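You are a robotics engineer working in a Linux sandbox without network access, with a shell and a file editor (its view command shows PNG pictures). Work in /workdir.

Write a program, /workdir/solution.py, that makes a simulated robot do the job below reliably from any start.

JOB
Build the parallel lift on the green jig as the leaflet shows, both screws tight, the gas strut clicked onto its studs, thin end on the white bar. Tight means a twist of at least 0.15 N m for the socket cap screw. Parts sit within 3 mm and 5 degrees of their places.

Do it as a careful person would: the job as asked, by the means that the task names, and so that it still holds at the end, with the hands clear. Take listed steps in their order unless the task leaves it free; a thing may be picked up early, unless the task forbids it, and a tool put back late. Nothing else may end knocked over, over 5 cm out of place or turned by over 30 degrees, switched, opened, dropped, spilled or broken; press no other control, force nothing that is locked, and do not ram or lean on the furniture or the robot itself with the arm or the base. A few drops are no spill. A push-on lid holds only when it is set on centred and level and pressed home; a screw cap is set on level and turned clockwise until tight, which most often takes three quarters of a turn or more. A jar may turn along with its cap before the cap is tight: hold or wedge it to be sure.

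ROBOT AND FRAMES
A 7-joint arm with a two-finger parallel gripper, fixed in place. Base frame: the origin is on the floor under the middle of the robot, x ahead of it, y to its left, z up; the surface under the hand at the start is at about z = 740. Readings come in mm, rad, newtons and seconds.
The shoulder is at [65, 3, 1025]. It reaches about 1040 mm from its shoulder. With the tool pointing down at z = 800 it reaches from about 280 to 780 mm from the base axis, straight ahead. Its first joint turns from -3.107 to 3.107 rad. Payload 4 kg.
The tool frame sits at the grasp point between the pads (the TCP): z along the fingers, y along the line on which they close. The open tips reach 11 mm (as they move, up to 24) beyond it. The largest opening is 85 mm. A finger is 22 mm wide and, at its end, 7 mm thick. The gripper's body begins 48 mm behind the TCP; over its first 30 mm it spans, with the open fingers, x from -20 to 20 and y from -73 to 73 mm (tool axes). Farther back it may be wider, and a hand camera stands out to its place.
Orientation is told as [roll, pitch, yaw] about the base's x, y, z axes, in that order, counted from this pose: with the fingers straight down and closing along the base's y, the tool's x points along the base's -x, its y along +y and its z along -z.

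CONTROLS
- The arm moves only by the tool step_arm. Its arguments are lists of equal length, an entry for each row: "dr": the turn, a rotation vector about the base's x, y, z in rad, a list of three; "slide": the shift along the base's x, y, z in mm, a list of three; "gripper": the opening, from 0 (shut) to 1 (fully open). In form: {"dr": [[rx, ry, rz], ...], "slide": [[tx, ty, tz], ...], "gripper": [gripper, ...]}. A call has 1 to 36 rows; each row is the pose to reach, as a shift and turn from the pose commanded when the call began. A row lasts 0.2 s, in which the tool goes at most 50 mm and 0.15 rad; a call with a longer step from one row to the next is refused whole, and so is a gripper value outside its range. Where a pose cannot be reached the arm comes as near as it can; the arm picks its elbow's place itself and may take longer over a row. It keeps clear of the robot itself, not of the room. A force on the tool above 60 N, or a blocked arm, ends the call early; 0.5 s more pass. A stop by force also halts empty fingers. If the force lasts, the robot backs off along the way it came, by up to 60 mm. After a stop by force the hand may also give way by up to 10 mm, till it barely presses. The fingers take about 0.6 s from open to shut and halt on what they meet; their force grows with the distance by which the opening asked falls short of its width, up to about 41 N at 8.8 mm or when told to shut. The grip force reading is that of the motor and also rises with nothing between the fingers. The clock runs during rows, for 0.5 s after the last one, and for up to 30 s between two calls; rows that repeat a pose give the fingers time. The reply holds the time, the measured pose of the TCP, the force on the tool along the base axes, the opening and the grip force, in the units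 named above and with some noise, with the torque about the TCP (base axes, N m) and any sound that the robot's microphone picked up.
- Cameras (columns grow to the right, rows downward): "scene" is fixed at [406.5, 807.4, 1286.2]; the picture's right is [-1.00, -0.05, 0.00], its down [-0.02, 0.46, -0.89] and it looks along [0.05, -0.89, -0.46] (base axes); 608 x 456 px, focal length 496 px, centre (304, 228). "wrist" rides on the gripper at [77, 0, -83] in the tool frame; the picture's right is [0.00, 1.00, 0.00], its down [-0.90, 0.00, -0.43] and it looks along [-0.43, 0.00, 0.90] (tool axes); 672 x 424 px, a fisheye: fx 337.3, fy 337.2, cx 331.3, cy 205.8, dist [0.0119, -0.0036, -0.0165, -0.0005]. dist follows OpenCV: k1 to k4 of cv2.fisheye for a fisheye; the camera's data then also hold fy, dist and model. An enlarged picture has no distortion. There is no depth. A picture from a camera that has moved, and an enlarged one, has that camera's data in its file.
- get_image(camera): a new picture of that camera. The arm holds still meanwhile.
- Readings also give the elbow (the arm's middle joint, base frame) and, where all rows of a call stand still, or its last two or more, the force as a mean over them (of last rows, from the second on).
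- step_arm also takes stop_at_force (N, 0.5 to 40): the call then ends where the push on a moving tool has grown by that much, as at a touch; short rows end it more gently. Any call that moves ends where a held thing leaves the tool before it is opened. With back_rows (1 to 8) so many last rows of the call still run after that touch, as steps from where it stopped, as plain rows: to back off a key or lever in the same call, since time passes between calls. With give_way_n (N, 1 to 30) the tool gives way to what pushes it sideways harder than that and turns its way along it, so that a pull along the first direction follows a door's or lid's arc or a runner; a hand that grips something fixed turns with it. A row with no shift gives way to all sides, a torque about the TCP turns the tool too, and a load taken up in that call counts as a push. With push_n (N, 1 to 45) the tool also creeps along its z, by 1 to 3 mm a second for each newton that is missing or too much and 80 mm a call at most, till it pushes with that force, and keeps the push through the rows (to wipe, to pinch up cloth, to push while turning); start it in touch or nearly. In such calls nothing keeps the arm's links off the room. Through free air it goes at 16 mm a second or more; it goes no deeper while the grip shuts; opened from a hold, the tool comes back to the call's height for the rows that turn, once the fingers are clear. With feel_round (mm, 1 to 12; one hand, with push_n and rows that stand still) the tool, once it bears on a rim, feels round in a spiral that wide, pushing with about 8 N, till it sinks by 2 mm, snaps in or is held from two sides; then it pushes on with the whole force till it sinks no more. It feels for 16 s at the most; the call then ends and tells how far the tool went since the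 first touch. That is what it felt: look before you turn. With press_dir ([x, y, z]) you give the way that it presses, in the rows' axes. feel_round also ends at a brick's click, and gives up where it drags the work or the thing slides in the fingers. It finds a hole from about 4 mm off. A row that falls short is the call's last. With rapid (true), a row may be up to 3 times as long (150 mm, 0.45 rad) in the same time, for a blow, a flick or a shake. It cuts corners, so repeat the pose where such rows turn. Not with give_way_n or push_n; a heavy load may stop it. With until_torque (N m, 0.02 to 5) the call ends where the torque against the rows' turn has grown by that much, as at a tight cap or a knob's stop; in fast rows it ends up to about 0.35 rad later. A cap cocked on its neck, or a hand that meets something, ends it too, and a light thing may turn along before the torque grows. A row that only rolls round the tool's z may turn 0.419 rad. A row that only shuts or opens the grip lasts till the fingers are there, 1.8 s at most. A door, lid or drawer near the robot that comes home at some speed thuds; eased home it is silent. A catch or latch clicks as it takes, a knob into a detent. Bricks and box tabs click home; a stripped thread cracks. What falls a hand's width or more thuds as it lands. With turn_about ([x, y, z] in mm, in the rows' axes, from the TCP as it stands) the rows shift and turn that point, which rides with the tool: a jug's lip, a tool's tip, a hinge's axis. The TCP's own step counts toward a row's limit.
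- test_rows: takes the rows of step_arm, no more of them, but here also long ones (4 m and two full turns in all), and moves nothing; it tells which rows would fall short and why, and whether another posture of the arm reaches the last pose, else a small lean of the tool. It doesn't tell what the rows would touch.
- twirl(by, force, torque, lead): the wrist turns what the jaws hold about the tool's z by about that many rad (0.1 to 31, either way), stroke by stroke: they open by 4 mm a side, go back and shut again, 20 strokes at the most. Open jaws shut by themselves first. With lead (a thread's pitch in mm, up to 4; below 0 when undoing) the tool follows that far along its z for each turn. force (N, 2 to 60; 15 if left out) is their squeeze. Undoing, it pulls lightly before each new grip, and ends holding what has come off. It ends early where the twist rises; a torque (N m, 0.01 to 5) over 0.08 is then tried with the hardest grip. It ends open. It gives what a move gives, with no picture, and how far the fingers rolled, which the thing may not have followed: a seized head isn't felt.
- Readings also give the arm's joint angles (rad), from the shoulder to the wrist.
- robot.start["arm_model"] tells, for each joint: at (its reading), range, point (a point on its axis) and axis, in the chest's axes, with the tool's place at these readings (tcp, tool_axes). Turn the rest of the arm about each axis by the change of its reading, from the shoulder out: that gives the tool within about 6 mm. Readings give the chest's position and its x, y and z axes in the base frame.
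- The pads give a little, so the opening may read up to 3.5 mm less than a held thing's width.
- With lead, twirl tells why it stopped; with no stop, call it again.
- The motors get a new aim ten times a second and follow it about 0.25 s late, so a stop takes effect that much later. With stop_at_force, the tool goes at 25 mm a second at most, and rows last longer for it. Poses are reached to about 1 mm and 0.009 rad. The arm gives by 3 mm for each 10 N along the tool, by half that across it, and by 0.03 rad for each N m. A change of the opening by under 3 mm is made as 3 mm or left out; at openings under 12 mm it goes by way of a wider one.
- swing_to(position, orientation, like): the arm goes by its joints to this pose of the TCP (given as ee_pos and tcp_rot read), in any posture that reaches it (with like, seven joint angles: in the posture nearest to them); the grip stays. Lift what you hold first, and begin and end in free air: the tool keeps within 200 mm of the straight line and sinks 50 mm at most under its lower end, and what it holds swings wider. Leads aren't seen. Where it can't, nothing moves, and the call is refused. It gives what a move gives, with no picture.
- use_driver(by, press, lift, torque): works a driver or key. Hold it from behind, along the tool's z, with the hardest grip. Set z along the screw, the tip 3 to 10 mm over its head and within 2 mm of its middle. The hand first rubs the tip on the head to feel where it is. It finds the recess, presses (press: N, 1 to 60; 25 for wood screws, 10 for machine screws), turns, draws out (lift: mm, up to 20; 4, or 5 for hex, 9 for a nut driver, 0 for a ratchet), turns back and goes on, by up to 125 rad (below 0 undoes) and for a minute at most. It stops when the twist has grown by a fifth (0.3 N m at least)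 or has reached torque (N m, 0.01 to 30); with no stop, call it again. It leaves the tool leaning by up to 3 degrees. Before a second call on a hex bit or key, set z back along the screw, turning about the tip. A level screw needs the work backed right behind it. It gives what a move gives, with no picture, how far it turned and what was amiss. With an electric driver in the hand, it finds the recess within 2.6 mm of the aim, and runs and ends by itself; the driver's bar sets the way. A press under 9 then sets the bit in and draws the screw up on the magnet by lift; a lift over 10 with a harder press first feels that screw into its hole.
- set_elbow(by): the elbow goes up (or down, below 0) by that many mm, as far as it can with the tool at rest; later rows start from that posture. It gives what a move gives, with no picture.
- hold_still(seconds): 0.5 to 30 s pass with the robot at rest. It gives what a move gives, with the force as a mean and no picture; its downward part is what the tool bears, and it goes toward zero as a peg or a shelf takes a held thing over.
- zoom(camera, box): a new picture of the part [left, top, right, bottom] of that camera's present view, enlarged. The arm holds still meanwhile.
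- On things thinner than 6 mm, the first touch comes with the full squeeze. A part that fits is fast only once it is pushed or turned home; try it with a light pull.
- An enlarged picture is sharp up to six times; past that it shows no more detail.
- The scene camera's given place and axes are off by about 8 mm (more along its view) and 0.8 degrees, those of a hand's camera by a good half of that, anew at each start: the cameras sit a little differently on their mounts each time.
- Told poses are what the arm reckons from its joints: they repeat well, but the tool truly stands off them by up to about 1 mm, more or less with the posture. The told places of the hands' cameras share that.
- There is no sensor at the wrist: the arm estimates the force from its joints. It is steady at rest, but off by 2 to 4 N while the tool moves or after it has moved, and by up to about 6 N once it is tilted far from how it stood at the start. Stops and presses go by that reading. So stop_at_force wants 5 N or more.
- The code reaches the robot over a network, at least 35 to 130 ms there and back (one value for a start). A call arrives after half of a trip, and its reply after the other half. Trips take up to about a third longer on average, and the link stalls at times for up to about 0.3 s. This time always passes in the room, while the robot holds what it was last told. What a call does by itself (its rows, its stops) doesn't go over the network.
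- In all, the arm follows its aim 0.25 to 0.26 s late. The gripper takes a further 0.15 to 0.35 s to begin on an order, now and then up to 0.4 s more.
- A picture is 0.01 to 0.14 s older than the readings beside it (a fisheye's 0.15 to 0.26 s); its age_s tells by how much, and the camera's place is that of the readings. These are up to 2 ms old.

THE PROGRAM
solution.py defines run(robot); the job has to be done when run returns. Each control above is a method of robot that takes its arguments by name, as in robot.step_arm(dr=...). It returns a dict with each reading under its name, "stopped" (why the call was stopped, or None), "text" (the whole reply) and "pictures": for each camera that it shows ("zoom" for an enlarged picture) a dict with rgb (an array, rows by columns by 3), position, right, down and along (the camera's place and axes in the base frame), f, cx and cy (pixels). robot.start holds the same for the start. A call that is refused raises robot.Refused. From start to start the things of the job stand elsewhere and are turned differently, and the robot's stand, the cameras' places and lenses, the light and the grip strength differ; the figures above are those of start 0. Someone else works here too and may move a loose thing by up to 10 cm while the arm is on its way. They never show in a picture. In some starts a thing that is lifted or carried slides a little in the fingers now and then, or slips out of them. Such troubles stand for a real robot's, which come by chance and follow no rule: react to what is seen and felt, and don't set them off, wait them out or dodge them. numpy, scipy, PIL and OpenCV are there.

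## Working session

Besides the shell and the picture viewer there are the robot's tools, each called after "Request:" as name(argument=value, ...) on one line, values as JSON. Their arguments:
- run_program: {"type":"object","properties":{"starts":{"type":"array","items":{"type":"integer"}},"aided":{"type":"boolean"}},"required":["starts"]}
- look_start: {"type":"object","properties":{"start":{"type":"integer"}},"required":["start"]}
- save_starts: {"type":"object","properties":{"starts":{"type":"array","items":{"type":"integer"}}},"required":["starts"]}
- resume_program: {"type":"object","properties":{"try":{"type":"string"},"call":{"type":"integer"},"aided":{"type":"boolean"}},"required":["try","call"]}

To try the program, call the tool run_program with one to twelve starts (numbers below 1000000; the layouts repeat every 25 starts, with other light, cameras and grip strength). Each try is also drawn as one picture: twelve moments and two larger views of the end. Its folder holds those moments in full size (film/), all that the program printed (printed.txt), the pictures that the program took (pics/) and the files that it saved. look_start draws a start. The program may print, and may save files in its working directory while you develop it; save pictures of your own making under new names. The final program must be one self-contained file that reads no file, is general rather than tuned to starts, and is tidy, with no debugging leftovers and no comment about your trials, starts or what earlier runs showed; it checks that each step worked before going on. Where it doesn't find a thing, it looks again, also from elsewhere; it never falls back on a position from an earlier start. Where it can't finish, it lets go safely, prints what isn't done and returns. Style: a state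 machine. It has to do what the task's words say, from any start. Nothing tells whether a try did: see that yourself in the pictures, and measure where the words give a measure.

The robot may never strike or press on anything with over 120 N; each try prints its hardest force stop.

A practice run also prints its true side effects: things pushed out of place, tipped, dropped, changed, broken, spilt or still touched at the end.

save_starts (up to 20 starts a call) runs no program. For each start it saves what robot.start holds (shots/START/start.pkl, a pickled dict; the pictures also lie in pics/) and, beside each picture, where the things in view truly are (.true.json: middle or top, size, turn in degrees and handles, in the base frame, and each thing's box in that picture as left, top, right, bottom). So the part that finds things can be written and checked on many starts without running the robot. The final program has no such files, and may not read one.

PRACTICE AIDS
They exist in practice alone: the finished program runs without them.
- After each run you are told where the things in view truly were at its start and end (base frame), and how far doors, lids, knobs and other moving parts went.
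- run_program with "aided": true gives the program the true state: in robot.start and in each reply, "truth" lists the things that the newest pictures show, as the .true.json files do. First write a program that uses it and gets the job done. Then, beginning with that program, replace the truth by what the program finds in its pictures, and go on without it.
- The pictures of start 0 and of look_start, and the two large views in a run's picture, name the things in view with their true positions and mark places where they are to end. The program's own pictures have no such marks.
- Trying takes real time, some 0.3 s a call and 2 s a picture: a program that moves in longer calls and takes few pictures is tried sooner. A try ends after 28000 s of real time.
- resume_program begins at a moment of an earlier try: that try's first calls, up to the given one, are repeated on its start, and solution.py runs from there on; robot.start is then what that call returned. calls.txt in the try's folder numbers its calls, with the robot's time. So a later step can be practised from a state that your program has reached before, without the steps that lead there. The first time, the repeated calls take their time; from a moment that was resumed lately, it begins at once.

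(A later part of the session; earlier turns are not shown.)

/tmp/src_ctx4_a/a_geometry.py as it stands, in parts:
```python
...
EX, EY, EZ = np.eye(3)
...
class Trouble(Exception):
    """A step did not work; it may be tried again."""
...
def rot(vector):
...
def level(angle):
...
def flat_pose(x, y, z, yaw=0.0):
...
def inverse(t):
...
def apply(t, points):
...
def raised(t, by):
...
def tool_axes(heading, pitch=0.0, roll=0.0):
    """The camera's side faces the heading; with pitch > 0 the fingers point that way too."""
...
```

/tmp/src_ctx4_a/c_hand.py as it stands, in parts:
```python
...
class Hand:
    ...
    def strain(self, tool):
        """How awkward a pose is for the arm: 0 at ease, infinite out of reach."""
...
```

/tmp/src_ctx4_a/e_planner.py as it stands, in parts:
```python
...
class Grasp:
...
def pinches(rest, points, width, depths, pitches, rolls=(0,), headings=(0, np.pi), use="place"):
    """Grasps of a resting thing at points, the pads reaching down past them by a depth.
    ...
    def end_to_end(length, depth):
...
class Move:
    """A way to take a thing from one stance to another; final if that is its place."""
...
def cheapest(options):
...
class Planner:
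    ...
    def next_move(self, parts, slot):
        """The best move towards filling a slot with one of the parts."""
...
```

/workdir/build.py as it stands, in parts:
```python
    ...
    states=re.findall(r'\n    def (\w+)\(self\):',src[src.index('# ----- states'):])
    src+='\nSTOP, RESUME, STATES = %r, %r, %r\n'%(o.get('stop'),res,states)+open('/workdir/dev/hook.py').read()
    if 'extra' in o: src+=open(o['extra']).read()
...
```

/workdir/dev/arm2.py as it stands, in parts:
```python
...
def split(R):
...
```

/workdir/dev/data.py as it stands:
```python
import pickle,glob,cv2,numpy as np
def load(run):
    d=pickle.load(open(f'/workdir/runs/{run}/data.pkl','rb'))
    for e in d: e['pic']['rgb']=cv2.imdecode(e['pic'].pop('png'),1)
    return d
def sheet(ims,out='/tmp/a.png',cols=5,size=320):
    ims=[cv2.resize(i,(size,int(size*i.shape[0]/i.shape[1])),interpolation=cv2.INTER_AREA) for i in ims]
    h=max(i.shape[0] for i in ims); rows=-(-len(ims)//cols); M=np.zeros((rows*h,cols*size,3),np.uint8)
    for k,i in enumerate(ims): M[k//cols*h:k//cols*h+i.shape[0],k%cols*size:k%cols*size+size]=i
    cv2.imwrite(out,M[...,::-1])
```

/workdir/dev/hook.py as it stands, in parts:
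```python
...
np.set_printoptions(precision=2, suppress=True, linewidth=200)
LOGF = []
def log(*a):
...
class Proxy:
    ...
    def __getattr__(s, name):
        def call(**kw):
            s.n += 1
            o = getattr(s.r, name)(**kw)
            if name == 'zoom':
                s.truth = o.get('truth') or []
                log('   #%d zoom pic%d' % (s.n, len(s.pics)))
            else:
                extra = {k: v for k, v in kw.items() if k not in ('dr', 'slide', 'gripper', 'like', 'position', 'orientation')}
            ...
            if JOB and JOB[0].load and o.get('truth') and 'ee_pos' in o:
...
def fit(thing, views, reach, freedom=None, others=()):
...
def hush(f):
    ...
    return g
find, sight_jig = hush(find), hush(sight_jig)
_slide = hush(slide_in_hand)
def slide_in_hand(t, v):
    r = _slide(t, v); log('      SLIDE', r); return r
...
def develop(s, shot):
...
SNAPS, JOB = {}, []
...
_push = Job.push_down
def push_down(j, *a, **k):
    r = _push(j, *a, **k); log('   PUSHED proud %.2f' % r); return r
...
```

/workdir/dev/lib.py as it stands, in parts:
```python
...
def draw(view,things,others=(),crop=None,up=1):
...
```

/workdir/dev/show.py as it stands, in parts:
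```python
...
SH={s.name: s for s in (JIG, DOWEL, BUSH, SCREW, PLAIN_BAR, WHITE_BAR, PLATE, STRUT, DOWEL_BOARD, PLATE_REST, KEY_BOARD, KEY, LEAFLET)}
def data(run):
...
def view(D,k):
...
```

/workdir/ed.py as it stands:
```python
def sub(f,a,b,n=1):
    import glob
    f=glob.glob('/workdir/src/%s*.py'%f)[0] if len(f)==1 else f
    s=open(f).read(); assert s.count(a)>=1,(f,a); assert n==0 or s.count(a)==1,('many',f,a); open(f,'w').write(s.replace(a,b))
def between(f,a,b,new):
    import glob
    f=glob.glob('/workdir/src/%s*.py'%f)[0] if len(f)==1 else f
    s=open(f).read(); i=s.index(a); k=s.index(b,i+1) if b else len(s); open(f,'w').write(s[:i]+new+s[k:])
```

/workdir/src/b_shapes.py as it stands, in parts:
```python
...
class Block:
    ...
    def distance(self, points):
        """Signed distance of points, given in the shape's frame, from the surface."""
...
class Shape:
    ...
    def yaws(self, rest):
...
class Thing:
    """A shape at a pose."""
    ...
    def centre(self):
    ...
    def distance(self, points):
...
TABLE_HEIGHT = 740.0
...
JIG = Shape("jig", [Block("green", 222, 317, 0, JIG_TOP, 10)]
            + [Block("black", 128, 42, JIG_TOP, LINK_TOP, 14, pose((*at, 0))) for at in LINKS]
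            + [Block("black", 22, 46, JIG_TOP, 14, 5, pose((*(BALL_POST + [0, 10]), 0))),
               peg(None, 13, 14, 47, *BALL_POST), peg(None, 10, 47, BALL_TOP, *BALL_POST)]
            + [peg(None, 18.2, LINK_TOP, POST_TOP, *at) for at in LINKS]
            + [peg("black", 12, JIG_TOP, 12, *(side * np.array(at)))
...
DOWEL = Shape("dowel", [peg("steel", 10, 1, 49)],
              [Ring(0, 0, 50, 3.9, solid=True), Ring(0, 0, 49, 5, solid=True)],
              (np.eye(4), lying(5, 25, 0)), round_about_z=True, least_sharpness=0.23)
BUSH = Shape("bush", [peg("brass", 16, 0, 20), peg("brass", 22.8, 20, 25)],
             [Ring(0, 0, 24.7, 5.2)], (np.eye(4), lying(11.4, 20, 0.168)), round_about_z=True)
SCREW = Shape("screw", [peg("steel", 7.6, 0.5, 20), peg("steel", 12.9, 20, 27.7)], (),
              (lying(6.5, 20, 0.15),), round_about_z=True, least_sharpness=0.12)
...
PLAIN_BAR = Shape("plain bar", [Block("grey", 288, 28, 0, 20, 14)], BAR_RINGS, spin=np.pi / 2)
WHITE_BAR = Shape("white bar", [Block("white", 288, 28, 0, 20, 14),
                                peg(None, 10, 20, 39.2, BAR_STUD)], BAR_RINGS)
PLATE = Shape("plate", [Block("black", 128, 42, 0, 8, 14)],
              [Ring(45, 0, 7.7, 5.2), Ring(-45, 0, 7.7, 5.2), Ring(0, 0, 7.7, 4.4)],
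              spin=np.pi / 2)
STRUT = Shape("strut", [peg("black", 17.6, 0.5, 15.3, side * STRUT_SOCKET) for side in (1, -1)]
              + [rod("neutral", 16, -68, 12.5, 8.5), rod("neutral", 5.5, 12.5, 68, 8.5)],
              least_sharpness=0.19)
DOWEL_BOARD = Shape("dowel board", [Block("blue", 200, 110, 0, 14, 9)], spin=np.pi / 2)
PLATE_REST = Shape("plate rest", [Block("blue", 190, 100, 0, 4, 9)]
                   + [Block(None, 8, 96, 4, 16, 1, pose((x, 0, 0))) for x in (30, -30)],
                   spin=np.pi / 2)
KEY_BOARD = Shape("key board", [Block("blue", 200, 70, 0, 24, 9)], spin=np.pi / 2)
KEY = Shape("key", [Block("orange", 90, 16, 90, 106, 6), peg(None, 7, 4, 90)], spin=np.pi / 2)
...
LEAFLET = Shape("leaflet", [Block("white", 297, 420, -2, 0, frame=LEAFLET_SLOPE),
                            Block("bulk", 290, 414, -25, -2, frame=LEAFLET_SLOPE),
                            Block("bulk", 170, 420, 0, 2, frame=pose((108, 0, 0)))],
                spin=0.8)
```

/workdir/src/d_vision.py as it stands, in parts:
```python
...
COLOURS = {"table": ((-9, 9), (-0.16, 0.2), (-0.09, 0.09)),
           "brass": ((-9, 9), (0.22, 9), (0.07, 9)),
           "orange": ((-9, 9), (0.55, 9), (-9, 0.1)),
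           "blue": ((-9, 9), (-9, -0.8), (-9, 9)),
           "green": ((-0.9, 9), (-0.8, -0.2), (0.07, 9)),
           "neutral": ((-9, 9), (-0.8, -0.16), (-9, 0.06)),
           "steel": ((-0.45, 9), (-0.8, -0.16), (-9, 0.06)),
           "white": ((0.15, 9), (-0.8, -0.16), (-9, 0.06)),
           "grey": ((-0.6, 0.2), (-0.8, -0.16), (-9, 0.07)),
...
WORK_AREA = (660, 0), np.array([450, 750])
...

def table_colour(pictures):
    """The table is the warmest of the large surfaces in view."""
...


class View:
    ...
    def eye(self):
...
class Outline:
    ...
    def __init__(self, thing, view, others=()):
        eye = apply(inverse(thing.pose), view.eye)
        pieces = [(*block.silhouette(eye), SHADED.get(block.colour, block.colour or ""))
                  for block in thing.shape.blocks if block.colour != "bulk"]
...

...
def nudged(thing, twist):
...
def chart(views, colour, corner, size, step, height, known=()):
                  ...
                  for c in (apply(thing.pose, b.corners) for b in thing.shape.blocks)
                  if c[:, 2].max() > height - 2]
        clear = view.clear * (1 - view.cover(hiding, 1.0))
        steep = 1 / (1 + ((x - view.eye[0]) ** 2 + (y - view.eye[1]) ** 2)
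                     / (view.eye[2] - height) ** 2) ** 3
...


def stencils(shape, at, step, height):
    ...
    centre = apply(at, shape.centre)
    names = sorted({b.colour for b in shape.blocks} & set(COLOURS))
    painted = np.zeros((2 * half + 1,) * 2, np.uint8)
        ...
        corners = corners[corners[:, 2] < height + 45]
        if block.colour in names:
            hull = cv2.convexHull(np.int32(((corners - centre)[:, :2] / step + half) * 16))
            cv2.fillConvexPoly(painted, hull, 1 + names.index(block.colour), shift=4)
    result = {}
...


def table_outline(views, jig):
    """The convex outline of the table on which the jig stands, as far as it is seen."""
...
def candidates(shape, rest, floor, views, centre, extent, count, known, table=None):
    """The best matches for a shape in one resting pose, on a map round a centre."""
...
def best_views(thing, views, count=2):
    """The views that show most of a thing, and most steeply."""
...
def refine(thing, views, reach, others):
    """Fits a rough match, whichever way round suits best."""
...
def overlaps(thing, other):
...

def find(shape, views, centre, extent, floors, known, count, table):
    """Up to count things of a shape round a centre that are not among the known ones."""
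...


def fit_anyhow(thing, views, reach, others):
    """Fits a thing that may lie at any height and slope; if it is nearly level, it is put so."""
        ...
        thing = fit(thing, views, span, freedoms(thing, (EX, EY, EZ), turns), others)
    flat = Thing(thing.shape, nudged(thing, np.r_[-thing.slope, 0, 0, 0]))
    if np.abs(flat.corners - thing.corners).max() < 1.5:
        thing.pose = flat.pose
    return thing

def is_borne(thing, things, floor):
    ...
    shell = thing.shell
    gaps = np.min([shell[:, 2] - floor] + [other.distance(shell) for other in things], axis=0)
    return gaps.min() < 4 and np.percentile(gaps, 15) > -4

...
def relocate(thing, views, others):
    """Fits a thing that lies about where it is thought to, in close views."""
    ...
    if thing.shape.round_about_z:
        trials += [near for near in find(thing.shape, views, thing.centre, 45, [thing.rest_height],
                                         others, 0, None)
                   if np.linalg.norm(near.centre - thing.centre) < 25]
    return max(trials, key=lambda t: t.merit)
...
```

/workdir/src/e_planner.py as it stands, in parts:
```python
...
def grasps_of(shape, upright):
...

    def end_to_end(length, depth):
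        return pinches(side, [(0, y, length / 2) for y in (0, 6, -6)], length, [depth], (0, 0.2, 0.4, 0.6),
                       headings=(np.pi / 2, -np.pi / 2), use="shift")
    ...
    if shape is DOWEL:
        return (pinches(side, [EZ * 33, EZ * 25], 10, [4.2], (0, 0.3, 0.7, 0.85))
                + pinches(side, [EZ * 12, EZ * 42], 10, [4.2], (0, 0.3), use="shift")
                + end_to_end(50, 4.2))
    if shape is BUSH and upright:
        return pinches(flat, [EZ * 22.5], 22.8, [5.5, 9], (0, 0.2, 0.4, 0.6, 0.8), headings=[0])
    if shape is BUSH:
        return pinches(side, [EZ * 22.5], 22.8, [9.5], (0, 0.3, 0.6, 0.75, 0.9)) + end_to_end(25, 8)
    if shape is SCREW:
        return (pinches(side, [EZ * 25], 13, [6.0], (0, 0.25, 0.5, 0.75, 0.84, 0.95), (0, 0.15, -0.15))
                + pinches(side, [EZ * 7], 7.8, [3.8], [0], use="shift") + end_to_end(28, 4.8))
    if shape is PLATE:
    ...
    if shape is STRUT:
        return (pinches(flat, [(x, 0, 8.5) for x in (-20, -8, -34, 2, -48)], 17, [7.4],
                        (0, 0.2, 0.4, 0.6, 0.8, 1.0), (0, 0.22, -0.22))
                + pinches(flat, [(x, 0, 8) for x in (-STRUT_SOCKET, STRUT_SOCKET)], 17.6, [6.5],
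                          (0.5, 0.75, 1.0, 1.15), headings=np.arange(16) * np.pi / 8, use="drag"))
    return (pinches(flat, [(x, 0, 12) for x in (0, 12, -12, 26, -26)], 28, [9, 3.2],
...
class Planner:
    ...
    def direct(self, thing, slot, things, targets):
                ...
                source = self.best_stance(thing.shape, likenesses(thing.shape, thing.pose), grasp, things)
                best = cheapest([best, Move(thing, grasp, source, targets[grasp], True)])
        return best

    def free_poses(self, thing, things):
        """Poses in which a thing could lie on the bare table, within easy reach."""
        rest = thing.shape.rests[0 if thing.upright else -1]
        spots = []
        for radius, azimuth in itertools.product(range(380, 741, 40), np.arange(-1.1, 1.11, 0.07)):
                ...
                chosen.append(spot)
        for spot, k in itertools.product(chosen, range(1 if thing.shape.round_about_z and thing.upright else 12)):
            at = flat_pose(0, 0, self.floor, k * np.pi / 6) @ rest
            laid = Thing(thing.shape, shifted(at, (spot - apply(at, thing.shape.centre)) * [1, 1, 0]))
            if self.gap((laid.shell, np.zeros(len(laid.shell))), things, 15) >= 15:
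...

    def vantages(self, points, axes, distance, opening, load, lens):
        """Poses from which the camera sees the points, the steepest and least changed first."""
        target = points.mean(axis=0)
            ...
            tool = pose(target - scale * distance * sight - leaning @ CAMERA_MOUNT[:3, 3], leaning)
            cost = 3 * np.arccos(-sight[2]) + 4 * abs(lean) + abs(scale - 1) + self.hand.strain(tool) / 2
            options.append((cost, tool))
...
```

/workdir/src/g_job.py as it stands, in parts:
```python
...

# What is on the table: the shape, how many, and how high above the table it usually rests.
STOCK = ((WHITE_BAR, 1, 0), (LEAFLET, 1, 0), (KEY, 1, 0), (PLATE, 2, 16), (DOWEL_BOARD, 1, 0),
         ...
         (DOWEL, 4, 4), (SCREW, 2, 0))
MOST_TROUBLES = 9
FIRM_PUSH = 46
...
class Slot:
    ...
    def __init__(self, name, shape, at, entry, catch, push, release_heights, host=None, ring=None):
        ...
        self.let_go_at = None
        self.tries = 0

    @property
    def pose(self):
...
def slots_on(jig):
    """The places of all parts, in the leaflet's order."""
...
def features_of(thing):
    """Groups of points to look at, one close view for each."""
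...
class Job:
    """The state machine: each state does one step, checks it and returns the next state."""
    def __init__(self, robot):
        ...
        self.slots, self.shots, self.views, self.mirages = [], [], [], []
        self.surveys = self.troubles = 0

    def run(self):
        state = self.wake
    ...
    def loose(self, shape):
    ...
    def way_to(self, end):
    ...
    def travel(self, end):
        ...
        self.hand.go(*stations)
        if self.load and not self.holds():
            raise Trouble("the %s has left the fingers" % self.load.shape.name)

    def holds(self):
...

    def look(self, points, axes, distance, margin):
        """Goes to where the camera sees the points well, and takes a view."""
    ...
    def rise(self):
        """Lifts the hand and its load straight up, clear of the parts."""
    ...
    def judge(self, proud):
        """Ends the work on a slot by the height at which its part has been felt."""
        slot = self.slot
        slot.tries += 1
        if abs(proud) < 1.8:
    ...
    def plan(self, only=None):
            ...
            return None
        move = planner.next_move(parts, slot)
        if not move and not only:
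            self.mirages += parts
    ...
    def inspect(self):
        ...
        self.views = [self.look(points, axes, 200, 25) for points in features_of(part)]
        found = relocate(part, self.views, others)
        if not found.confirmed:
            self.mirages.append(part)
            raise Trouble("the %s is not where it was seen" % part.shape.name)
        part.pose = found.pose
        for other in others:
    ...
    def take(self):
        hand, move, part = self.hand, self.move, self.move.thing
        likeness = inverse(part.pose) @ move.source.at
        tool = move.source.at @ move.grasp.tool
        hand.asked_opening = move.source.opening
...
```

View /tmp/a.png

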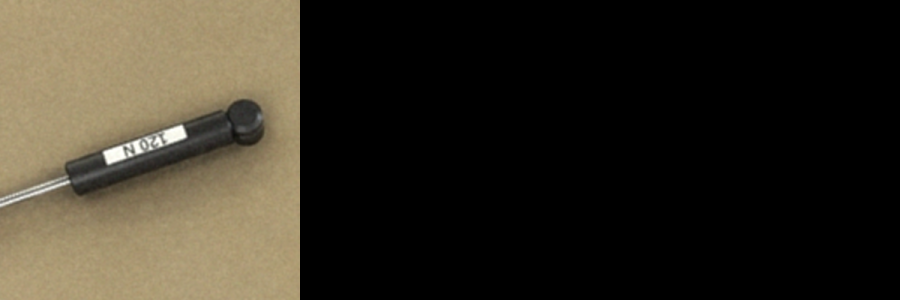

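```bash
cd /workdir && python - <<'E'
from ed import *
between('d','def find(shape','def fit_anyhow','''def distinct(things, known):
    """Drops each thing that takes the room of a known one, or of one before it in the list."""
    kept = []
    for thing in things:
        if not any(overlaps(thing, other) for other in kept + known):
            kept.append(thing)
    return kept


def find(shape, views, centre, extent, floors, known, count, table):
    """Things of a shape round a centre that are not among the known ones, the best first.

    The floors are the heights on which to seek it, a list for each of its rests.
    """
    rough = [thing for rest, heights in zip(shape.rests, floors) for floor in heights
             for thing in candidates(shape, rest, floor, views, centre, extent, count + 3, known, table)]
    fitted = [(refine(thing, views, 4 + shape.radius / 14, known), thing.score) for thing in rough]
    fitted.sort(key=lambda pair: -pair[0].merit - pair[1])
    return distinct([thing for thing, _ in fitted if thing.score > 0.3], known)


def levelled(thing):
    return Thing(thing.shape, nudged(thing, np.r_[-thing.slope, 0, 0, 0]))


''')
sub('d','''    flat = Thing(thing.shape, nudged(thing, np.r_[-thing.slope, 0, 0, 0]))
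    if np.abs(flat.corners - thing.corners).max() < 1.5:
        thing.pose = flat.pose
''','''    if np.abs(levelled(thing).corners - thing.corners).max() < 1.5:
        thing.pose = levelled(thing).pose
''')
sub('d','''[other.distance(shell) for other in things], axis=0)''','''[other.distance(shell) for other in things
                                          if other.shape is not STRUT], axis=0)''')
sub('d','''        trials += [near for near in find(thing.shape, views, thing.centre, 45, [thing.rest_height],
                                         others, 0, None)
''','''        floors = [[thing.rest_height]] * len(thing.shape.rests)
        trials += [near for near in find(thing.shape, views, thing.centre, 45, floors, others, 0, None)
''')
sub('d','''def slide_in_hand''','''def relocate_anyhow(thing, views, others, floor):
    """Fits a thing that may have fallen, unless it looks as good lying flat on the table."""
    free = fit_anyhow(thing, views, 6, others)
    flat = levelled(free)
    flat.pose = raised(flat.pose, floor - flat.rest_height)
    flat = fit(flat, views, 2, None, others)
    return flat if flat.sharpness > 0.88 * free.sharpness else free


def slide_in_hand''')
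# planner
sub('e','''        rest = thing.shape.rests[0 if thing.upright else -1]
        spots = []''','''        spots = []''')
sub('e','''        for spot, k in itertools.product(chosen, range(1 if thing.shape.round_about_z and thing.upright else 12)):
            at = flat_pose(0, 0, self.floor, k * np.pi / 6) @ rest
''','''        for spot, k in itertools.product(chosen, range(min(12, len(thing.shape.yaws(thing.rest))))):
            at = flat_pose(0, 0, self.floor, k * np.pi / 6) @ thing.rest
''')
sub('e','''                best = cheapest([best, Move(thing, grasp, source, targets[grasp], True)])
        return best
''','''                best = cheapest([best, Move(thing, grasp, source, targets[grasp], True)])
        if best and np.linalg.norm(thing.slope) > 0.01:
            best.cost += 12
        return best
''')
sub('e','[EZ * 33, EZ * 25], 10, [4.2], (0, 0.3, 0.7, 0.85))\n                + pinches(side, [EZ * 12, EZ * 42], 10, [4.2], (0, 0.3), use="shift")\n                + end_to_end(50, 4.2))',
 '[EZ * 33, EZ * 25], 10, [4.2], (0, 0.3, 0.7, 0.85))\n                + pinches(side, [EZ * 25, EZ * 12, EZ * 42], 10, [4.2, 2.8], (0, 0.3), (0, 0.2, -0.2),\n                          use="shift")\n                + end_to_end(50, [4.2, 2.5]))')
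sub('e','''    def end_to_end(length, depth):
        return pinches(side, [(0, y, length / 2) for y in (0, 6, -6)], length, [depth], (0, 0.2, 0.4, 0.6),''','''    def end_to_end(length, depths):
        return pinches(side, [(0, y, length / 2) for y in (0, 6, -6)], length, depths, (0, 0.2, 0.4, 0.6),''')
sub('e','''        return pinches(side, [EZ * 22.5], 22.8, [9.5], (0, 0.3, 0.6, 0.75, 0.9)) + end_to_end(25, 8)''','''        return (pinches(side, [EZ * 22.5], 22.8, [9.5], (0, 0.3, 0.6, 0.75, 0.9))
                + pinches(side, [EZ * 22.5], 22.8, [7, 4], (0, 0.3), (0, 0.2, -0.2), use="shift")
                + end_to_end(25, [8, 3]))''')
sub('e','''                + pinches(side, [EZ * 7], 7.8, [3.8], [0], use="shift") + end_to_end(28, 4.8))''','''                + pinches(side, [EZ * 25], 13, [4.5, 3], (0, 0.25, 0.5), use="shift")
                + pinches(side, [EZ * 7], 7.8, [3.8, 2.5], [0], use="shift")
                + end_to_end(28, [4.8, 3]))''')
sub('e','''(-20, -8, -34, 2, -48)], 17, [7.4],
                        (0, 0.2, 0.4, 0.6, 0.8, 1.0), (0, 0.22, -0.22))
''','''(-20, -8, -34, 2, -48)], 17, [7.4],
                        (0, 0.2, 0.4, 0.6, 0.8, 1.0), (0, 0.22, -0.22))
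                + pinches(flat, [(x, 0, 8.5) for x in (-20, -8, -34)], 17, [4.5], (0, 0.3), use="shift")
''')
sub('e','''    def vantages(self, points, axes, distance, opening, load, lens):
        """Poses from which the camera sees the points, the steepest and least changed first."""''','''    def vantages(self, points, axes, distance, opening, load, lens, wanted):
        """Poses from which the camera sees the points, near the given axes and line of sight."""''')
sub('e','cost = 3 * np.arccos(-sight[2]) + 4 * abs(lean) + abs(scale - 1) + self.hand.strain(tool) / 2',
 'cost = (3 * np.arccos(min(1, sight @ wanted)) + 4 * abs(lean) + abs(scale - 1)\n                    + self.hand.strain(tool) / 2)')
# job
between('g','# What is on the table','MOST_TROUBLES','''# What is on the table: the shape, how many, and for each of its rests the usual heights.
STOCK = ((WHITE_BAR, 1, [[0]]), (LEAFLET, 1, [[0]]), (KEY, 1, [[0]]), (PLATE, 2, [[16]]),
         (DOWEL_BOARD, 1, [[0]]), (PLATE_REST, 1, [[0]]), (KEY_BOARD, 1, [[0]]),
         (PLAIN_BAR, 1, [[0]]), (STRUT, 1, [[0]]), (BUSH, 4, [[0], [0]]), (DOWEL, 4, [[4], [0]]),
         (SCREW, 2, [[0]]))
''')
sub('g','MOST_TROUBLES = 9','MOST_TROUBLES, MOST_PICKS = 9, 14')
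sub('g','        self.tries = 0\n','        self.tries = self.picks = 0\n')
between('g','    def look(self','    def push_down','''    def look(self, points, axes, distance, margin, sight=-EZ):
        """Goes to where the camera sees the points well, and takes a view."""
        vantages = self.planner.vantages(points, axes, distance, self.hand.opening, self.load,
                                         self.eye.lens, sight)
        for tool in itertools.islice(vantages, 12):
            if self.way_to(tool):
                self.travel(tool)
                return self.eye.view(points, margin)
        raise Trouble("there is no place to look from")

    def side_views(self, points):
        """Slanting views of the points from the left and from the right."""
        azimuth, views = self.hand.azimuth(points.mean(axis=0)), []
        for side in (1, -1):
            slant = rot(level(azimuth) * 0.55 * side)
            with contextlib.suppress(Trouble):
                views.append(self.look(points, slant @ tool_axes(azimuth, 0.3), 200, 25, -slant @ EZ))
        return views

    def doubts(self, thing):
        """How often a thing was not to be had where this one is seen."""
        return sum(mirage.shape is thing.shape and np.linalg.norm(mirage.centre - thing.centre) < 8
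                   for mirage in self.mirages)

    def take_stock(self, stock):
        """Finds the loose things in the latest survey: where they usually rest, else anywhere."""
        views = [self.eye.develop(shot) for shot in self.shots]
        planner = self.planner
        planner.things, planner.table = self.built, table_outline(views, self.jig)
        for shape, count, heights in stock:
            count -= sum(slot.filled and slot.shape is shape for slot in self.slots)
            if count:
                floors = [planner.floor + np.array(usual) for usual in heights]
                found = find(shape, views, *WORK_AREA, floors, planner.things, count, planner.table)
                planner.things += sorted(found, key=self.doubts)[:count]
        for shape in dict.fromkeys(slot.shape for slot in self.slots):
            empty = [slot for slot in self.slots if slot.shape is shape and not slot.filled]
            unsure = [t for t in self.loose(shape) if t.sharpness < 0.36 or self.doubts(t)]
            missing = len(empty) - len(self.loose(shape)) + len(unsure)
            if missing:
                planner.things = [thing for thing in planner.things if thing not in unsure]
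                places = [raised(slot.pose, slot.entry * share) for slot in empty for share in (0, 0.5, 0.9)]
                found = unsure + find_fallen(shape, views, planner.floor, planner.things, planner.table, places)
                found.sort(key=lambda thing: 0.3 * self.doubts(thing) - thing.merit)
                planner.things += distinct(found, self.loose(shape))[:missing]

''')
sub('g','''        move = planner.next_move(parts, slot)
''','''        on_jig = [part for part in parts if np.all(
            np.abs(apply(inverse(self.jig.pose), part.centre) - JIG.centre)[:2] < JIG.half[:2])]
        move = planner.next_move(on_jig, slot) or planner.next_move(parts, slot)
''')
sub('g','''        found = relocate(part, self.views, others)
''','''        found = relocate(part, self.views, others)
        if self.troubles or np.linalg.norm(part.slope) > 0.01:
            self.views += [view for points in features_of(part) for view in self.side_views(points)]
            found = relocate_anyhow(found, self.views, others, self.planner.floor)
''')
sub('g','''        likeness = inverse(part.pose) @ move.source.at
''','''        self.slot.picks += 1
        if self.slot.picks > MOST_PICKS:
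            return self.give_up
        likeness = inverse(part.pose) @ move.source.at
''')
sub('/workdir/dev/hook.py','find, sight_jig = hush(find), hush(sight_jig)','find, sight_jig, find_fallen = hush(find), hush(sight_jig), hush(find_fallen)')
sub('/workdir/dev/hook.py','            o = getattr(s.r, name)(**kw)\n','            for f in MEDDLE: f(s, name, kw)\n            o = getattr(s.r, name)(**kw)\n')
sub('/workdir/dev/hook.py','LOGF = []','LOGF, MEDDLE = [], []')
E
cat > dev/drop.py <<'E'

# drops parts in mid-carry (practice only)
DROP = dict(dice=None, done=set(), plan=None, load=None)
def meddle(p, name, kw):
    j = JOB[0] if JOB else None
    if not j or name != 'step_arm' or not j.load: return
    if DROP['dice'] is None: DROP['dice'] = np.random.default_rng(int(abs(j.jig.pose[0, 3]) * 1000) % 100000)
    dice = DROP['dice']
    if DROP['load'] is not j.load:
        DROP['load'] = j.load
        p_drop = {'dowel': 0.3, 'bush': 0.35, 'screw': 0.5, 'plate': 0.5, 'strut': 0.8}.get(j.load.shape.name, 0.4)
        goal = apply(j.move.target.at, j.load.shape.centre)
        DROP['plan'] = None
        if j.slot.name not in DROP['done'] and j.move.final and dice.random() < p_drop:
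            DROP['plan'] = dice.uniform(10, min(230, np.linalg.norm((goal - j.hand.place)[:2]))), goal
    if DROP['plan'] and len(kw['slide']) > 5:
        within, goal = DROP['plan']
        near = np.flatnonzero(np.linalg.norm((j.hand.place + np.array(kw['slide']) - goal)[:, :2], axis=1) < within + 30)
        if len(near):
            k = min(near[0], len(kw['slide']) - 3)
            for key in ('slide', 'dr'): kw[key] = kw[key][:k + 3] + kw[key][k + 2:k + 3] * 3
            kw['gripper'] = kw['gripper'][:k] + [(j.move.grasp.width + 8) / 85] * 4 + [0.0] * 2
            DROP['plan'] = None; DROP['done'].add(j.slot.name)
            log('   DROPPED', j.slot.name, 'near', j.hand.place + kw['slide'][k + 1], 'pic', len(p.pics))
MEDDLE.append(meddle)
E
cat > dev/t20.py <<'E'
"""t20.py RUN... : take_stock on the first survey of each run, against truth"""
from show import *
class R:
    Refused=KeyError
    def __init__(s,n): s.start=pickle.load(open(f'/workdir/shots/{n}/start.pkl','rb'))
WORD={'dowel':'dowel','bush':'flanged bush','screw':'cap screw','plate':'lift side plate','strut':'strut','plain bar':'plain','white bar':'studded'}
_ff=find_fallen
def find_fallen(shape,*a):
    print('   fallen search',shape.name); return _ff(shape,*a)
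for f in sorted(sum((glob.glob('/workdir/runs/%s*/data.pkl'%a) for a in sys.argv[1:]),[])):
    D=pickle.load(open(f,'rb'))
    j=Job(R(4)); s=D['snaps'][min(D['snaps'])]; j.jig=Thing(JIG,s['jig']); j.eye.correction,j.eye.table_colour=s['corr'],s['colour']; j.planner.floor=s['floor']; j.slots=slots_on(j.jig)
    P=[e for e in D['pics'][:10] if e['call']<=D['pics'][0]['call']+19]
    j.shots=[(dict(e['pic'],rgb=cv2.imdecode(e['pic']['png'],1)),e['pose'],e['opening']) for e in P]
    j.take_stock(STOCK); T=[t for e in P for t in e['truth']]; out=[]
    for n,w in WORD.items():
        L=j.loose(SH[n]); err=[min(np.linalg.norm(t.centre-x['centre']) for x in T if w in x['name']) for t in L]
        out.append('%s %d e%.0f sh%.2f'%(n[:5],len(L),max(err,default=-1),min([t.sharpness for t in L],default=0)))
    print(f.split('/')[-2],' | '.join(out),flush=True)
E
cd dev; (python t20.py 028 030_start1 030_start6 > /tmp/o1 2>&1 &  python t20.py 033 030_start7 030_start9 > /tmp/o2 2>&1; wait); cat /tmp/o1 /tmp/o2
```

```text
028_start1 dowel 4 e1 sh0.48 | bush 4 e1 sh0.59 | screw 2 e1 sh0.40 | plate 2 e1 sh0.62 | strut 1 e1 sh0.53 | plain 1 e1 sh0.60 | white 1 e1 sh0.59
028_start2 dowel 4 e596 sh0.53 | bush 4 e1 sh0.63 | screw 2 e222 sh0.43 | plate 2 e1 sh0.67 | strut 1 e1 sh0.52 | plain 1 e1 sh0.65 | white 1 e0 sh0.57
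028_start3 dowel 4 e1 sh0.46 | bush 4 e1 sh0.56 | screw 2 e1 sh0.41 | plate 2 e2 sh0.67 | strut 1 e1 sh0.48 | plain 1 e1 sh0.58 | white 1 e1 sh0.46
028_start4 dowel 4 e468 sh0.51 | bush 4 e2 sh0.50 | screw 2 e1 sh0.40 | plate 2 e1 sh0.66 | strut 1 e1 sh0.52 | plain 1 e1 sh0.64 | white 1 e2 sh0.62
028_start5 dowel 4 e1 sh0.50 | bush 4 e1 sh0.57 | screw 2 e1 sh0.42 | plate 2 e1 sh0.62 | strut 1 e1 sh0.50 | plain 1 e1 sh0.64 | white 1 e1 sh0.51
028_start8 dowel 4 e1 sh0.48 | bush 4 e1 sh0.57 | screw 2 e1 sh0.46 | plate 2 e1 sh0.66 | strut 1 e1 sh0.54 | plain 1 e1 sh0.59 | white 1 e1 sh0.52
030_start10 dowel 4 e594 sh0.51 | bush 4 e2 sh0.53 | screw 2 e957 sh0.25 | plate 2 e1 sh0.64 | strut 1 e2 sh0.46 | plain 1 e2 sh0.55 | white 1 e2 sh0.50
030_start11 dowel 4 e1 sh0.54 | bush 4 e1 sh0.60 | screw 2 e1 sh0.42 | plate 2 e1 sh0.62 | strut 1 e1 sh0.48 | plain 1 e0 sh0.63 | white 1 e1 sh0.58
030_start12 dowel 4 e1 sh0.56 | bush 4 e1 sh0.59 | screw 2 e1 sh0.40 | plate 2 e1 sh0.64 | strut 1 e1 sh0.47 | plain 1 e1 sh0.64 | white 1 e1 sh0.51
030_start6 dowel 4 e1 sh0.47 | bush 4 e1 sh0.59 | screw 2 e350 sh0.52 | plate 2 e1 sh0.63 | strut 1 e2 sh0.54 | plain 1 e1 sh0.63 | white 1 e1 sh0.50
030_start7 dowel 4 e1 sh0.53 | bush 4 e1 sh0.60 | screw 2 e1 sh0.39 | plate 2 e2 sh0.63 | strut 1 e2 sh0.52 | plain 1 e1 sh0.63 | white 1 e1 sh0.53
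030_start9 dowel 4 e1 sh0.54 | bush 4 e1 sh0.60 | screw 2 e1 sh0.36 | plate 2 e1 sh0.62 | strut 1 e1 sh0.51 | plain 1 e1 sh0.63 | white 1 e1 sh0.57
033_start13 dowel 4 e719 sh0.54 | bush 4 e1 sh0.57 | screw 2 e1 sh0.41 | plate 2 e1 sh0.61 | strut 1 e1 sh0.54 | plain 1 e1 sh0.57 | white 1 e1 sh0.54
033_start14 dowel 4 e2 sh0.55 | bush 4 e4 sh0.53 | screw 2 e2 sh0.43 | plate 2 e2 sh0.69 | strut 1 e2 sh0.50 | plain 1 e1 sh0.61 | white 1 e1 sh0.58
033_start15 dowel 4 e2 sh0.53 | bush 4 e2 sh0.62 | screw 2 e1 sh0.36 | plate 2 e1 sh0.63 | strut 1 e2 sh0.54 | plain 1 e1 sh0.62 | white 1 e1 sh0.55
033_start16 dowel 4 e1 sh0.52 | bush 4 e2 sh0.62 | screw 2 e2 sh0.42 | plate 2 e2 sh0.65 | strut 1 e1 sh0.49 | plain 1 e1 sh0.68 | white 1 e2 sh0.53
033_start17 dowel 4 e1 sh0.48 | bush 4 e1 sh0.56 | screw 2 e1 sh0.39 | plate 2 e1 sh0.55 | strut 1 e1 sh0.54 | plain 1 e0 sh0.58 | white 1 e1 sh0.47
033_start18 dowel 4 e1 sh0.50 | bush 4 e1 sh0.58 | screw 2 e1 sh0.43 | plate 2 e1 sh0.65 | strut 1 e1 sh0.58 | plain 1 e1 sh0.60 | white 1 e1 sh0.55
```

```bash
cd /workdir/dev; cat > t21.py <<'E'
from show import *
import lib
class R:
    Refused=KeyError
    def __init__(s,n): s.start=pickle.load(open(f'/workdir/shots/{n}/start.pkl','rb'))
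_f=lib.find
def fnd(shape,*a):
    r=_f(shape,*a)
    if shape in (DOWEL,SCREW):
        for t in r[:7]:
            n=min(T,key=lambda x:np.linalg.norm(t.centre-x['centre']))
            print('   ',shape.name,'up' if t.upright else 'ly',t.centre.round(),'sc %.2f sh %.2f share %.2f'%(t.score,t.sharpness,t.share),n['name'],np.linalg.norm(t.centre-n['centre']).round())
    return r
lib.find=fnd
for run in sys.argv[1:]:
    D=data(run); print(run)
    j=Job(R(4)); s=D['snaps'][min(D['snaps'])]; j.jig=Thing(JIG,s['jig']); j.eye.correction,j.eye.table_colour=s['corr'],s['colour']; j.planner.floor=s['floor']; j.slots=[]
    P=[e for e in D['pics'][:10] if e['call']<=D['pics'][0]['call']+19]; T=[t for e in P for t in e['truth']]
    j.shots=[(dict(e['pic'],rgb=cv2.imdecode(e['pic']['png'],1)),e['pose'],e['opening']) for e in P]
    j.take_stock(STOCK)
E
(python t21.py 028_start2 028_start4 033_start13 > /tmp/o1 2>&1 &  python t21.py 030_start10 030_start6 > /tmp/o2 2>&1; wait); cat /tmp/o1 /tmp/o2
```

```text
028_start2
    dowel up [ 710. -458.  770.] sc 0.84 sh 0.58 share 0.83 short gas strut 34.0
    dowel up [487. 249. 770.] sc 0.52 sh 0.57 share 0.85 ground pivot dowel 1.0
    dowel up [511. 205. 770.] sc 0.48 sh 0.55 share 0.85 ground pivot dowel 1.0
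    dowel up [536. 162. 770.] sc 0.44 sh 0.53 share 0.85 ground pivot dowel 1.0
    dowel up [561. 118. 770.] sc 0.47 sh 0.53 share 0.85 ground pivot dowel 1.0
    dowel up [ 695. -434.  770.] sc 0.56 sh 0.53 share 0.83 short gas strut 59.0
    dowel ly [876. 552. 745.] sc 0.45 sh 0.28 share 1.00 flanged bush 307.0
    screw ly [ 371. -513.  746.] sc 0.64 sh 0.43 share 1.00 socket cap screw 1.0
    screw ly [1025.  552.  746.] sc 0.45 sh 0.24 share 1.00 flanged bush 434.0
    screw ly [886. 551. 746.] sc 0.40 sh 0.22 share 1.00 flanged bush 314.0
    screw ly [844. 551. 746.] sc 0.37 sh 0.22 share 1.00 flanged bush 282.0
028_start4
    dowel up [475. 210. 769.] sc 0.73 sh 0.64 share 0.85 ground pivot dowel 1.0
    dowel ly [936. 132. 745.] sc 0.76 sh 0.58 share 0.49 lift leaflet 246.0
    dowel up [475. 260. 769.] sc 0.41 sh 0.51 share 0.85 ground pivot dowel 2.0
    dowel up [476. 310. 769.] sc 0.41 sh 0.52 share 0.85 ground pivot dowel 1.0
    dowel up [476. 360. 769.] sc 0.43 sh 0.50 share 0.84 ground pivot dowel 2.0
    screw ly [ 567. -230.  745.] sc 0.72 sh 0.42 share 1.00 socket cap screw 1.0
    screw ly [ 439. -223.  745.] sc 0.68 sh 0.40 share 1.00 socket cap screw 1.0
033_start13
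    dowel up [315. 368. 769.] sc 0.76 sh 0.61 share 0.85 ground pivot dowel 1.0
    dowel up [ 680. -231.  769.] sc 0.90 sh 0.56 share 0.83 short gas strut 42.0
    dowel up [315. 418. 769.] sc 0.58 sh 0.56 share 0.85 ground pivot dowel 1.0
    dowel up [ 671. -258.  769.] sc 0.75 sh 0.54 share 0.84 short gas strut 22.0
    dowel up [315. 468. 769.] sc 0.45 sh 0.52 share 0.85 ground pivot dowel 1.0
    dowel up [315. 518. 769.] sc 0.45 sh 0.48 share 0.85 ground pivot dowel 1.0
    dowel ly [936. -97. 745.] sc 0.39 sh 0.26 share 1.00 lift leaflet 288.0
    screw ly [ 600. -112.  745.] sc 0.69 sh 0.41 share 1.00 socket cap screw 1.0
    screw ly [ 272. -186.  745.] sc 0.66 sh 0.45 share 1.00 socket cap screw 1.0
    screw ly [ 945. -600.  745.] sc 0.38 sh 0.19 share 1.00 short gas strut 432.0
    screw ly [ 875. -600.  745.] sc 0.32 sh 0.16 share 1.00 short gas strut 391.0
030_start10
    dowel up [ 670. -282.  768.] sc 0.90 sh 0.56 share 1.00 socket cap screw 24.0
    dowel up [446. 268. 768.] sc 0.62 sh 0.54 share 0.85 ground pivot dowel 1.0
    dowel up [450. 317. 768.] sc 0.51 sh 0.51 share 0.85 ground pivot dowel 1.0
    dowel up [453. 367. 768.] sc 0.52 sh 0.52 share 0.85 ground pivot dowel 2.0
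    dowel up [457. 417. 768.] sc 0.52 sh 0.51 share 0.85 ground pivot dowel 1.0
    dowel ly [872. 122. 744.] sc 0.58 sh 0.42 share 0.68 flanged bush 177.0
    dowel ly [905. 651. 744.] sc 0.42 sh 0.25 share 1.00 studded lift bar 433.0
    screw ly [ 419. -239.  744.] sc 0.66 sh 0.38 share 1.00 socket cap screw 1.0
    screw ly [848. 654. 744.] sc 0.47 sh 0.25 share 1.00 studded lift bar 402.0
    screw ly [915. 652. 744.] sc 0.41 sh 0.21 share 1.00 studded lift bar 439.0
    screw ly [898. 652. 744.] sc 0.37 sh 0.17 share 1.00 studded lift bar 429.0
030_start6
    dowel up [504. 236. 769.] sc 0.48 sh 0.53 share 0.85 ground pivot dowel 0.0
    dowel up [515. 136. 769.] sc 0.46 sh 0.51 share 0.85 ground pivot dowel 1.0
    dowel up [510. 186. 769.] sc 0.39 sh 0.48 share 0.85 ground pivot dowel 0.0
    dowel up [498. 285. 769.] sc 0.38 sh 0.47 share 0.85 ground pivot dowel 1.0
    dowel ly [863. 552. 744.] sc 0.44 sh 0.31 share 1.00 studded lift bar 333.0
    dowel ly [911. 553. 744.] sc 0.45 sh 0.27 share 1.00 studded lift bar 353.0
    dowel ly [805. 553. 744.] sc 0.42 sh 0.22 share 1.00 studded lift bar 318.0
    screw ly [ 492. -311.  745.] sc 0.56 sh 0.36 share 1.00 socket cap screw 1.0
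    screw ly [814. 552. 745.] sc 0.45 sh 0.26 share 1.00 studded lift bar 318.0
    screw ly [920. 552. 745.] sc 0.39 sh 0.21 share 1.00 studded lift bar 357.0
    screw ly [877. 552. 745.] sc 0.36 sh 0.19 share 1.00 studded lift bar 338.0
    screw ly [896. 552. 745.] sc 0.36 sh 0.20 share 1.00 studded lift bar 346.0
```

```bash
cd /workdir/dev; python - <<'E'
from show import *
ims=[]
for run,known in (('028_start2',(371,-513)),('030_start6',(492,-311)),('030_start10',(419,-239))):
    D=data(run); V=[view(D,k) for k in range(10)]
    T={tuple(t['centre']) for e in D['pics'][:10] for t in e['truth'] if 'cap screw' in t['name']}; print(run,T)
    c=max(T,key=lambda c:np.hypot(c[0]-known[0],c[1]-known[1]))
    big=Thing(PLATE,flat_pose(c[0],c[1],742)); small=Thing(SCREW,pose(c))
    B=best_views(small,V,3)
    ims+=[draw(v,[],crop=big) for v in (B*3)[:3]]
sheet(ims,cols=3,size=280)
E
grep -h -A22 "== find_parts" ../runs/028_start2/log.txt ../runs/030_start6/log.txt | grep "find_parts\|screw"
```

```text
028_start2 {(371.0, -512.0, 745.0), (398.0, -423.0, 745.0)}
030_start6 {(546.0, -420.0, 745.0), (491.0, -311.0, 745.0)}
030_start10 {(418.0, -239.0, 745.0), (665.0, -285.0, 745.0)}
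== find_parts  after call 44
       screw [ 371.34 -513.35  745.56] yaw -159.4 sc 0.74 sh 0.48 wk 0.47 share 1.00
       screw [ 397.85 -424.03  745.56] yaw 21.5 sc 0.62 sh 0.44 wk 0.42 share 1.00
== find_parts plain bar after call 278
       screw [ 371.42 -513.26  745.56] yaw -160.2 sc 0.70 sh 0.45 wk 0.44 share 1.00
       screw [ 397.77 -424.07  745.56] yaw 24.1 sc 0.71 sh 0.49 wk 0.47 share 1.00
== find_parts plain bar after call 356
       screw [ 371.37 -513.33  745.56] yaw -160.2 sc 0.81 sh 0.51 wk 0.49 share 1.00
       screw [ 398.47 -424.64  745.56] yaw 16.1 sc 0.70 sh 0.45 wk 0.41 share 1.00
== find_parts plain bar after call 379
       screw [ 371.49 -513.16  745.56] yaw -159.3 sc 0.74 sh 0.48 wk 0.47 share 1.00
       screw [ 397.84 -424.    745.56] yaw 21.4 sc 0.62 sh 0.45 wk 0.43 share 1.00
== find_parts plain bar after call 401
       screw [ 371.36 -513.19  745.56] yaw -160.4 sc 0.70 sh 0.45 wk 0.44 share 1.00
       screw [ 397.62 -424.01  745.56] yaw 23.9 sc 0.71 sh 0.49 wk 0.47 share 1.00
== find_parts screw 1 after call 826
       screw [632.93 -26.53 787.6 ] yaw 0.0 sc 1.00 sh 0.00 wk 0.00 share 0.00
       screw [ 398.02 -423.83  745.56] yaw 22.7 sc 0.71 sh 0.48 wk 0.47 share 1.00
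== find_parts  after call 43
       screw [ 491.84 -311.39  744.88] yaw -89.0 sc 0.68 sh 0.38 wk 0.35 share 1.00
       screw [ 547.42 -421.05  744.88] yaw -116.8 sc 0.66 sh 0.37 wk 0.35 share 0.52
```

View /tmp/a.png

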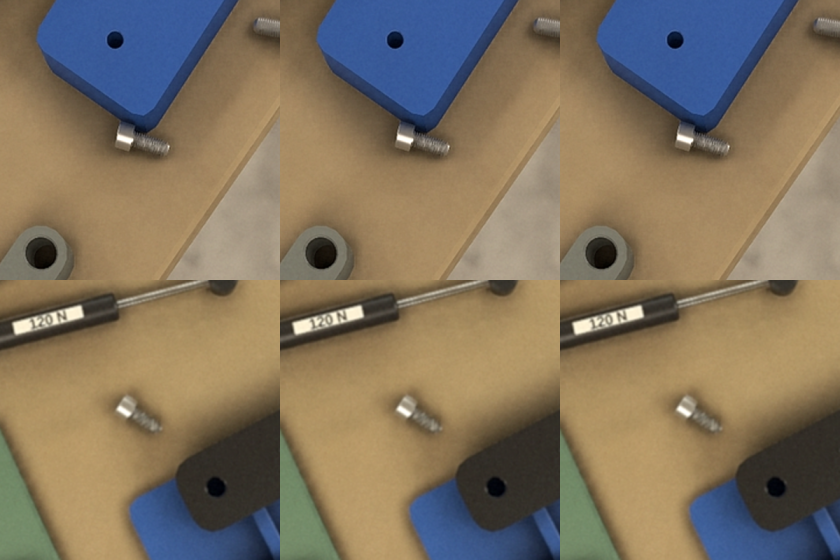

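```bash
cd /workdir && python - <<'E'
from ed import *
sub('d','''           "neutral": ((-9, 9), (-0.8, -0.16), (-9, 0.06)),
           "steel": ((-0.45, 9), (-0.8, -0.16), (-9, 0.06)),
''','''           "neutral": ((-9, 9), (-0.8, -0.16), (-9, 0.06)),
           "steel": ((-0.5, 9), (-0.8, -0.16), (-9, 0.06)),
''')
sub('d','''def table_colour(''','''def colour_of(block, at):
    """Steel is told from the table by its hue alone, from the black parts by its lightness too."""
    return "neutral" if block.colour == "steel" and at[2, 3] < TABLE_HEIGHT + 6.5 else block.colour


def table_colour(''')
sub('d','SHADED.get(block.colour, block.colour or ""))','SHADED.get(block.colour, colour_of(block, thing.pose)) or "")')
sub('d','names = sorted({b.colour for b in shape.blocks} & set(COLOURS))','names = sorted({colour_of(block, at) for block in shape.blocks} & set(COLOURS))')
sub('d','''        if block.colour in names:''','''        if colour_of(block, at) in names:''')
sub('d','1 + names.index(block.colour), shift=4)','1 + names.index(colour_of(block, at)), shift=4)')
sub('d','''                  if c[:, 2].max() > height - 2]
''','''                  if c[:, 2].max() > height - 2]
        hiding += [thing.corners for thing in known if thing.shape is STRUT and height > thing.centre[2] + 8]
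''')
sub('d','''[other.distance(shell) for other in things
                                          if other.shape is not STRUT], axis=0)''','''[other.distance(shell) for other in things], axis=0)''')
sub('g','(DOWEL, 4, [[4], [0]])','(DOWEL, 4, [[4], []])')
sub('g','found.sort(key=lambda thing: 0.3 * self.doubts(thing) - thing.merit)','''found.sort(key=lambda thing: 0.3 * (self.doubts(thing) - thing.share) - thing.merit
                           + min(0.3, np.linalg.norm(thing.centre - self.last_held_at) / 1000))''')
sub('g','        self.surveys = self.troubles = 0\n','        self.surveys = self.troubles = 0\n        self.last_held_at = self.hand.place\n')
sub('g','''        if self.load and not self.holds():
            self.load = None
        self.rise()''','''        self.last_held_at = self.hand.place
        if self.load and not self.holds():
            self.load = None
        self.rise()''')
sub('/workdir/dev/t20.py','''_ff=find_fallen
def find_fallen(shape,*a):
    print('   fallen search',shape.name); return _ff(shape,*a)''','''import lib
_ff=find_fallen
def ff(shape,*a):
    print('   fallen search',shape.name); return _ff(shape,*a)
lib.find_fallen=ff''')
E
cd dev; (python t20.py 028 030_start1 030_start6 > /tmp/o1 2>&1 &  python t20.py 033 030_start7 030_start9 > /tmp/o2 2>&1; wait); cat /tmp/o1 /tmp/o2 | cut -c1-75;  python t19.py 028_start5 89 screw "screw 2"
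```

```text
028_start1 dowel 4 e1 sh0.48 | bush 4 e1 sh0.59 | screw 2 e1 sh0.43 | plate
028_start2 dowel 4 e1 sh0.53 | bush 4 e1 sh0.63 | screw 2 e1 sh0.44 | plate
028_start3 dowel 4 e1 sh0.46 | bush 4 e1 sh0.56 | screw 2 e1 sh0.43 | plate
028_start4 dowel 4 e2 sh0.50 | bush 4 e2 sh0.50 | screw 2 e1 sh0.42 | plate
028_start5 dowel 4 e1 sh0.50 | bush 4 e1 sh0.57 | screw 2 e1 sh0.46 | plate
028_start8 dowel 4 e1 sh0.48 | bush 4 e1 sh0.57 | screw 2 e1 sh0.48 | plate
   fallen search screw
030_start10 dowel 4 e594 sh0.51 | bush 4 e2 sh0.53 | screw 2 e323 sh0.28 | 
030_start11 dowel 4 e1 sh0.55 | bush 4 e1 sh0.60 | screw 2 e1 sh0.44 | plat
030_start12 dowel 4 e1 sh0.56 | bush 4 e1 sh0.59 | screw 2 e1 sh0.41 | plat
030_start6 dowel 4 e1 sh0.47 | bush 4 e1 sh0.59 | screw 2 e2 sh0.37 | plate
030_start7 dowel 4 e1 sh0.53 | bush 4 e1 sh0.60 | screw 2 e1 sh0.41 | plate
030_start9 dowel 4 e1 sh0.54 | bush 4 e1 sh0.60 | screw 2 e0 sh0.36 | plate
033_start13 dowel 4 e1 sh0.48 | bush 4 e1 sh0.57 | screw 2 e1 sh0.41 | plat
033_start14 dowel 4 e2 sh0.55 | bush 4 e4 sh0.53 | screw 2 e2 sh0.45 | plat
033_start15 dowel 4 e2 sh0.53 | bush 4 e2 sh0.62 | screw 2 e1 sh0.37 | plat
033_start16 dowel 4 e1 sh0.52 | bush 4 e2 sh0.62 | screw 2 e2 sh0.45 | plat
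033_start17 dowel 4 e1 sh0.48 | bush 4 e1 sh0.56 | screw 2 e1 sh0.42 | plat
033_start18 dowel 4 e1 sh0.51 | bush 4 e1 sh0.58 | screw 2 e1 sh0.46 | plat
14.176563501358032
screw [ 535.71 -229.88  799.49] slope 0.00 sc 0.66 sh 0.51 share 1.00
```

```bash
cd /workdir && python - <<'E'
from ed import *
between('g','    def doubts(self','    def take_stock','''    def doubts(self, thing):
        """Counts the vain tries at a thing in this spot; a dowel seldom stands off its board."""
        odd = thing.shape is DOWEL and thing.upright and all(
            board.distance(thing.pose[:3, 3]) > 0 for board in self.loose(DOWEL_BOARD))
        return odd + sum(m.shape is thing.shape and np.linalg.norm(m.centre - thing.centre) < 8
                         for m in self.mirages)

''')
sub('g','''        slot = self.slot
        prouds = [''','''        slot = self.slot
        prouds = [''')
E
cd dev; python t20.py 030_start10 | cut -c1-75; (timeout 550 python t8.py 012 > /tmp/o1 2>&1 & timeout 550 python t8.py 345 > /tmp/o2 2>&1; wait); tail -n 12 /tmp/o1 | cut -c1-150; cd ..; python build.py dev extra=dev/drop.py
```

```text
030_start10 dowel 4 e2 sh0.51 | bush 4 e2 sh0.53 | screw 2 e1 sh0.43 | plat
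   plate 1: plate final cost 0.6+0.8+0.2 open 56 56 r 721 lean 0.30 -> r 587 lean 0.30  5.1s
   screw 1: screw final cost 0.6+0.4+2.2 open 27 27 r 564 lean 0.25 -> r 581 lean 1.17  4.5s
   screw 2: screw final cost 0.3+0.5+2.5 open 27 27 r 497 lean 0.25 -> r 583 lean 1.17  2.3s
   strut: strut final cost 0.7+2.9+0.5 open 26 31 r 653 lean 0.22 -> r 581 lean 0.22  1.0s
020_start1
   plate 1: plate final cost 0.0+0.3+1.1 open 56 47 r 695 lean 0.00 -> r 673 lean 0.00  3.8s
   plate 2: plate stage cost 1.8+0.6+8.8 open 56 56 r 761 lean 0.33 -> r 657 lean 0.33  29.6s
   screw 1: screw stage cost 1.0+0.2+3.5 open 42 42 r 546 lean 0.00 -> r 540 lean 0.00  12.7s
   screw 1: screw final cost 0.3+0.4+2.5 open 27 27 r 540 lean 0.25 -> r 660 lean 1.17  4.1s
   screw 2: screw stage cost 1.2+0.2+3.4 open 42 42 r 577 lean 0.00 -> r 534 lean 0.00  6.3s
   screw 2: screw final cost 0.6+0.6+2.0 open 27 27 r 540 lean 0.25 -> r 638 lean 1.17  2.3s
   strut: strut final cost 2.4+1.5+1.3 open 31 31 r 912 lean 0.82 -> r 655 lean 0.82  0.8s
```

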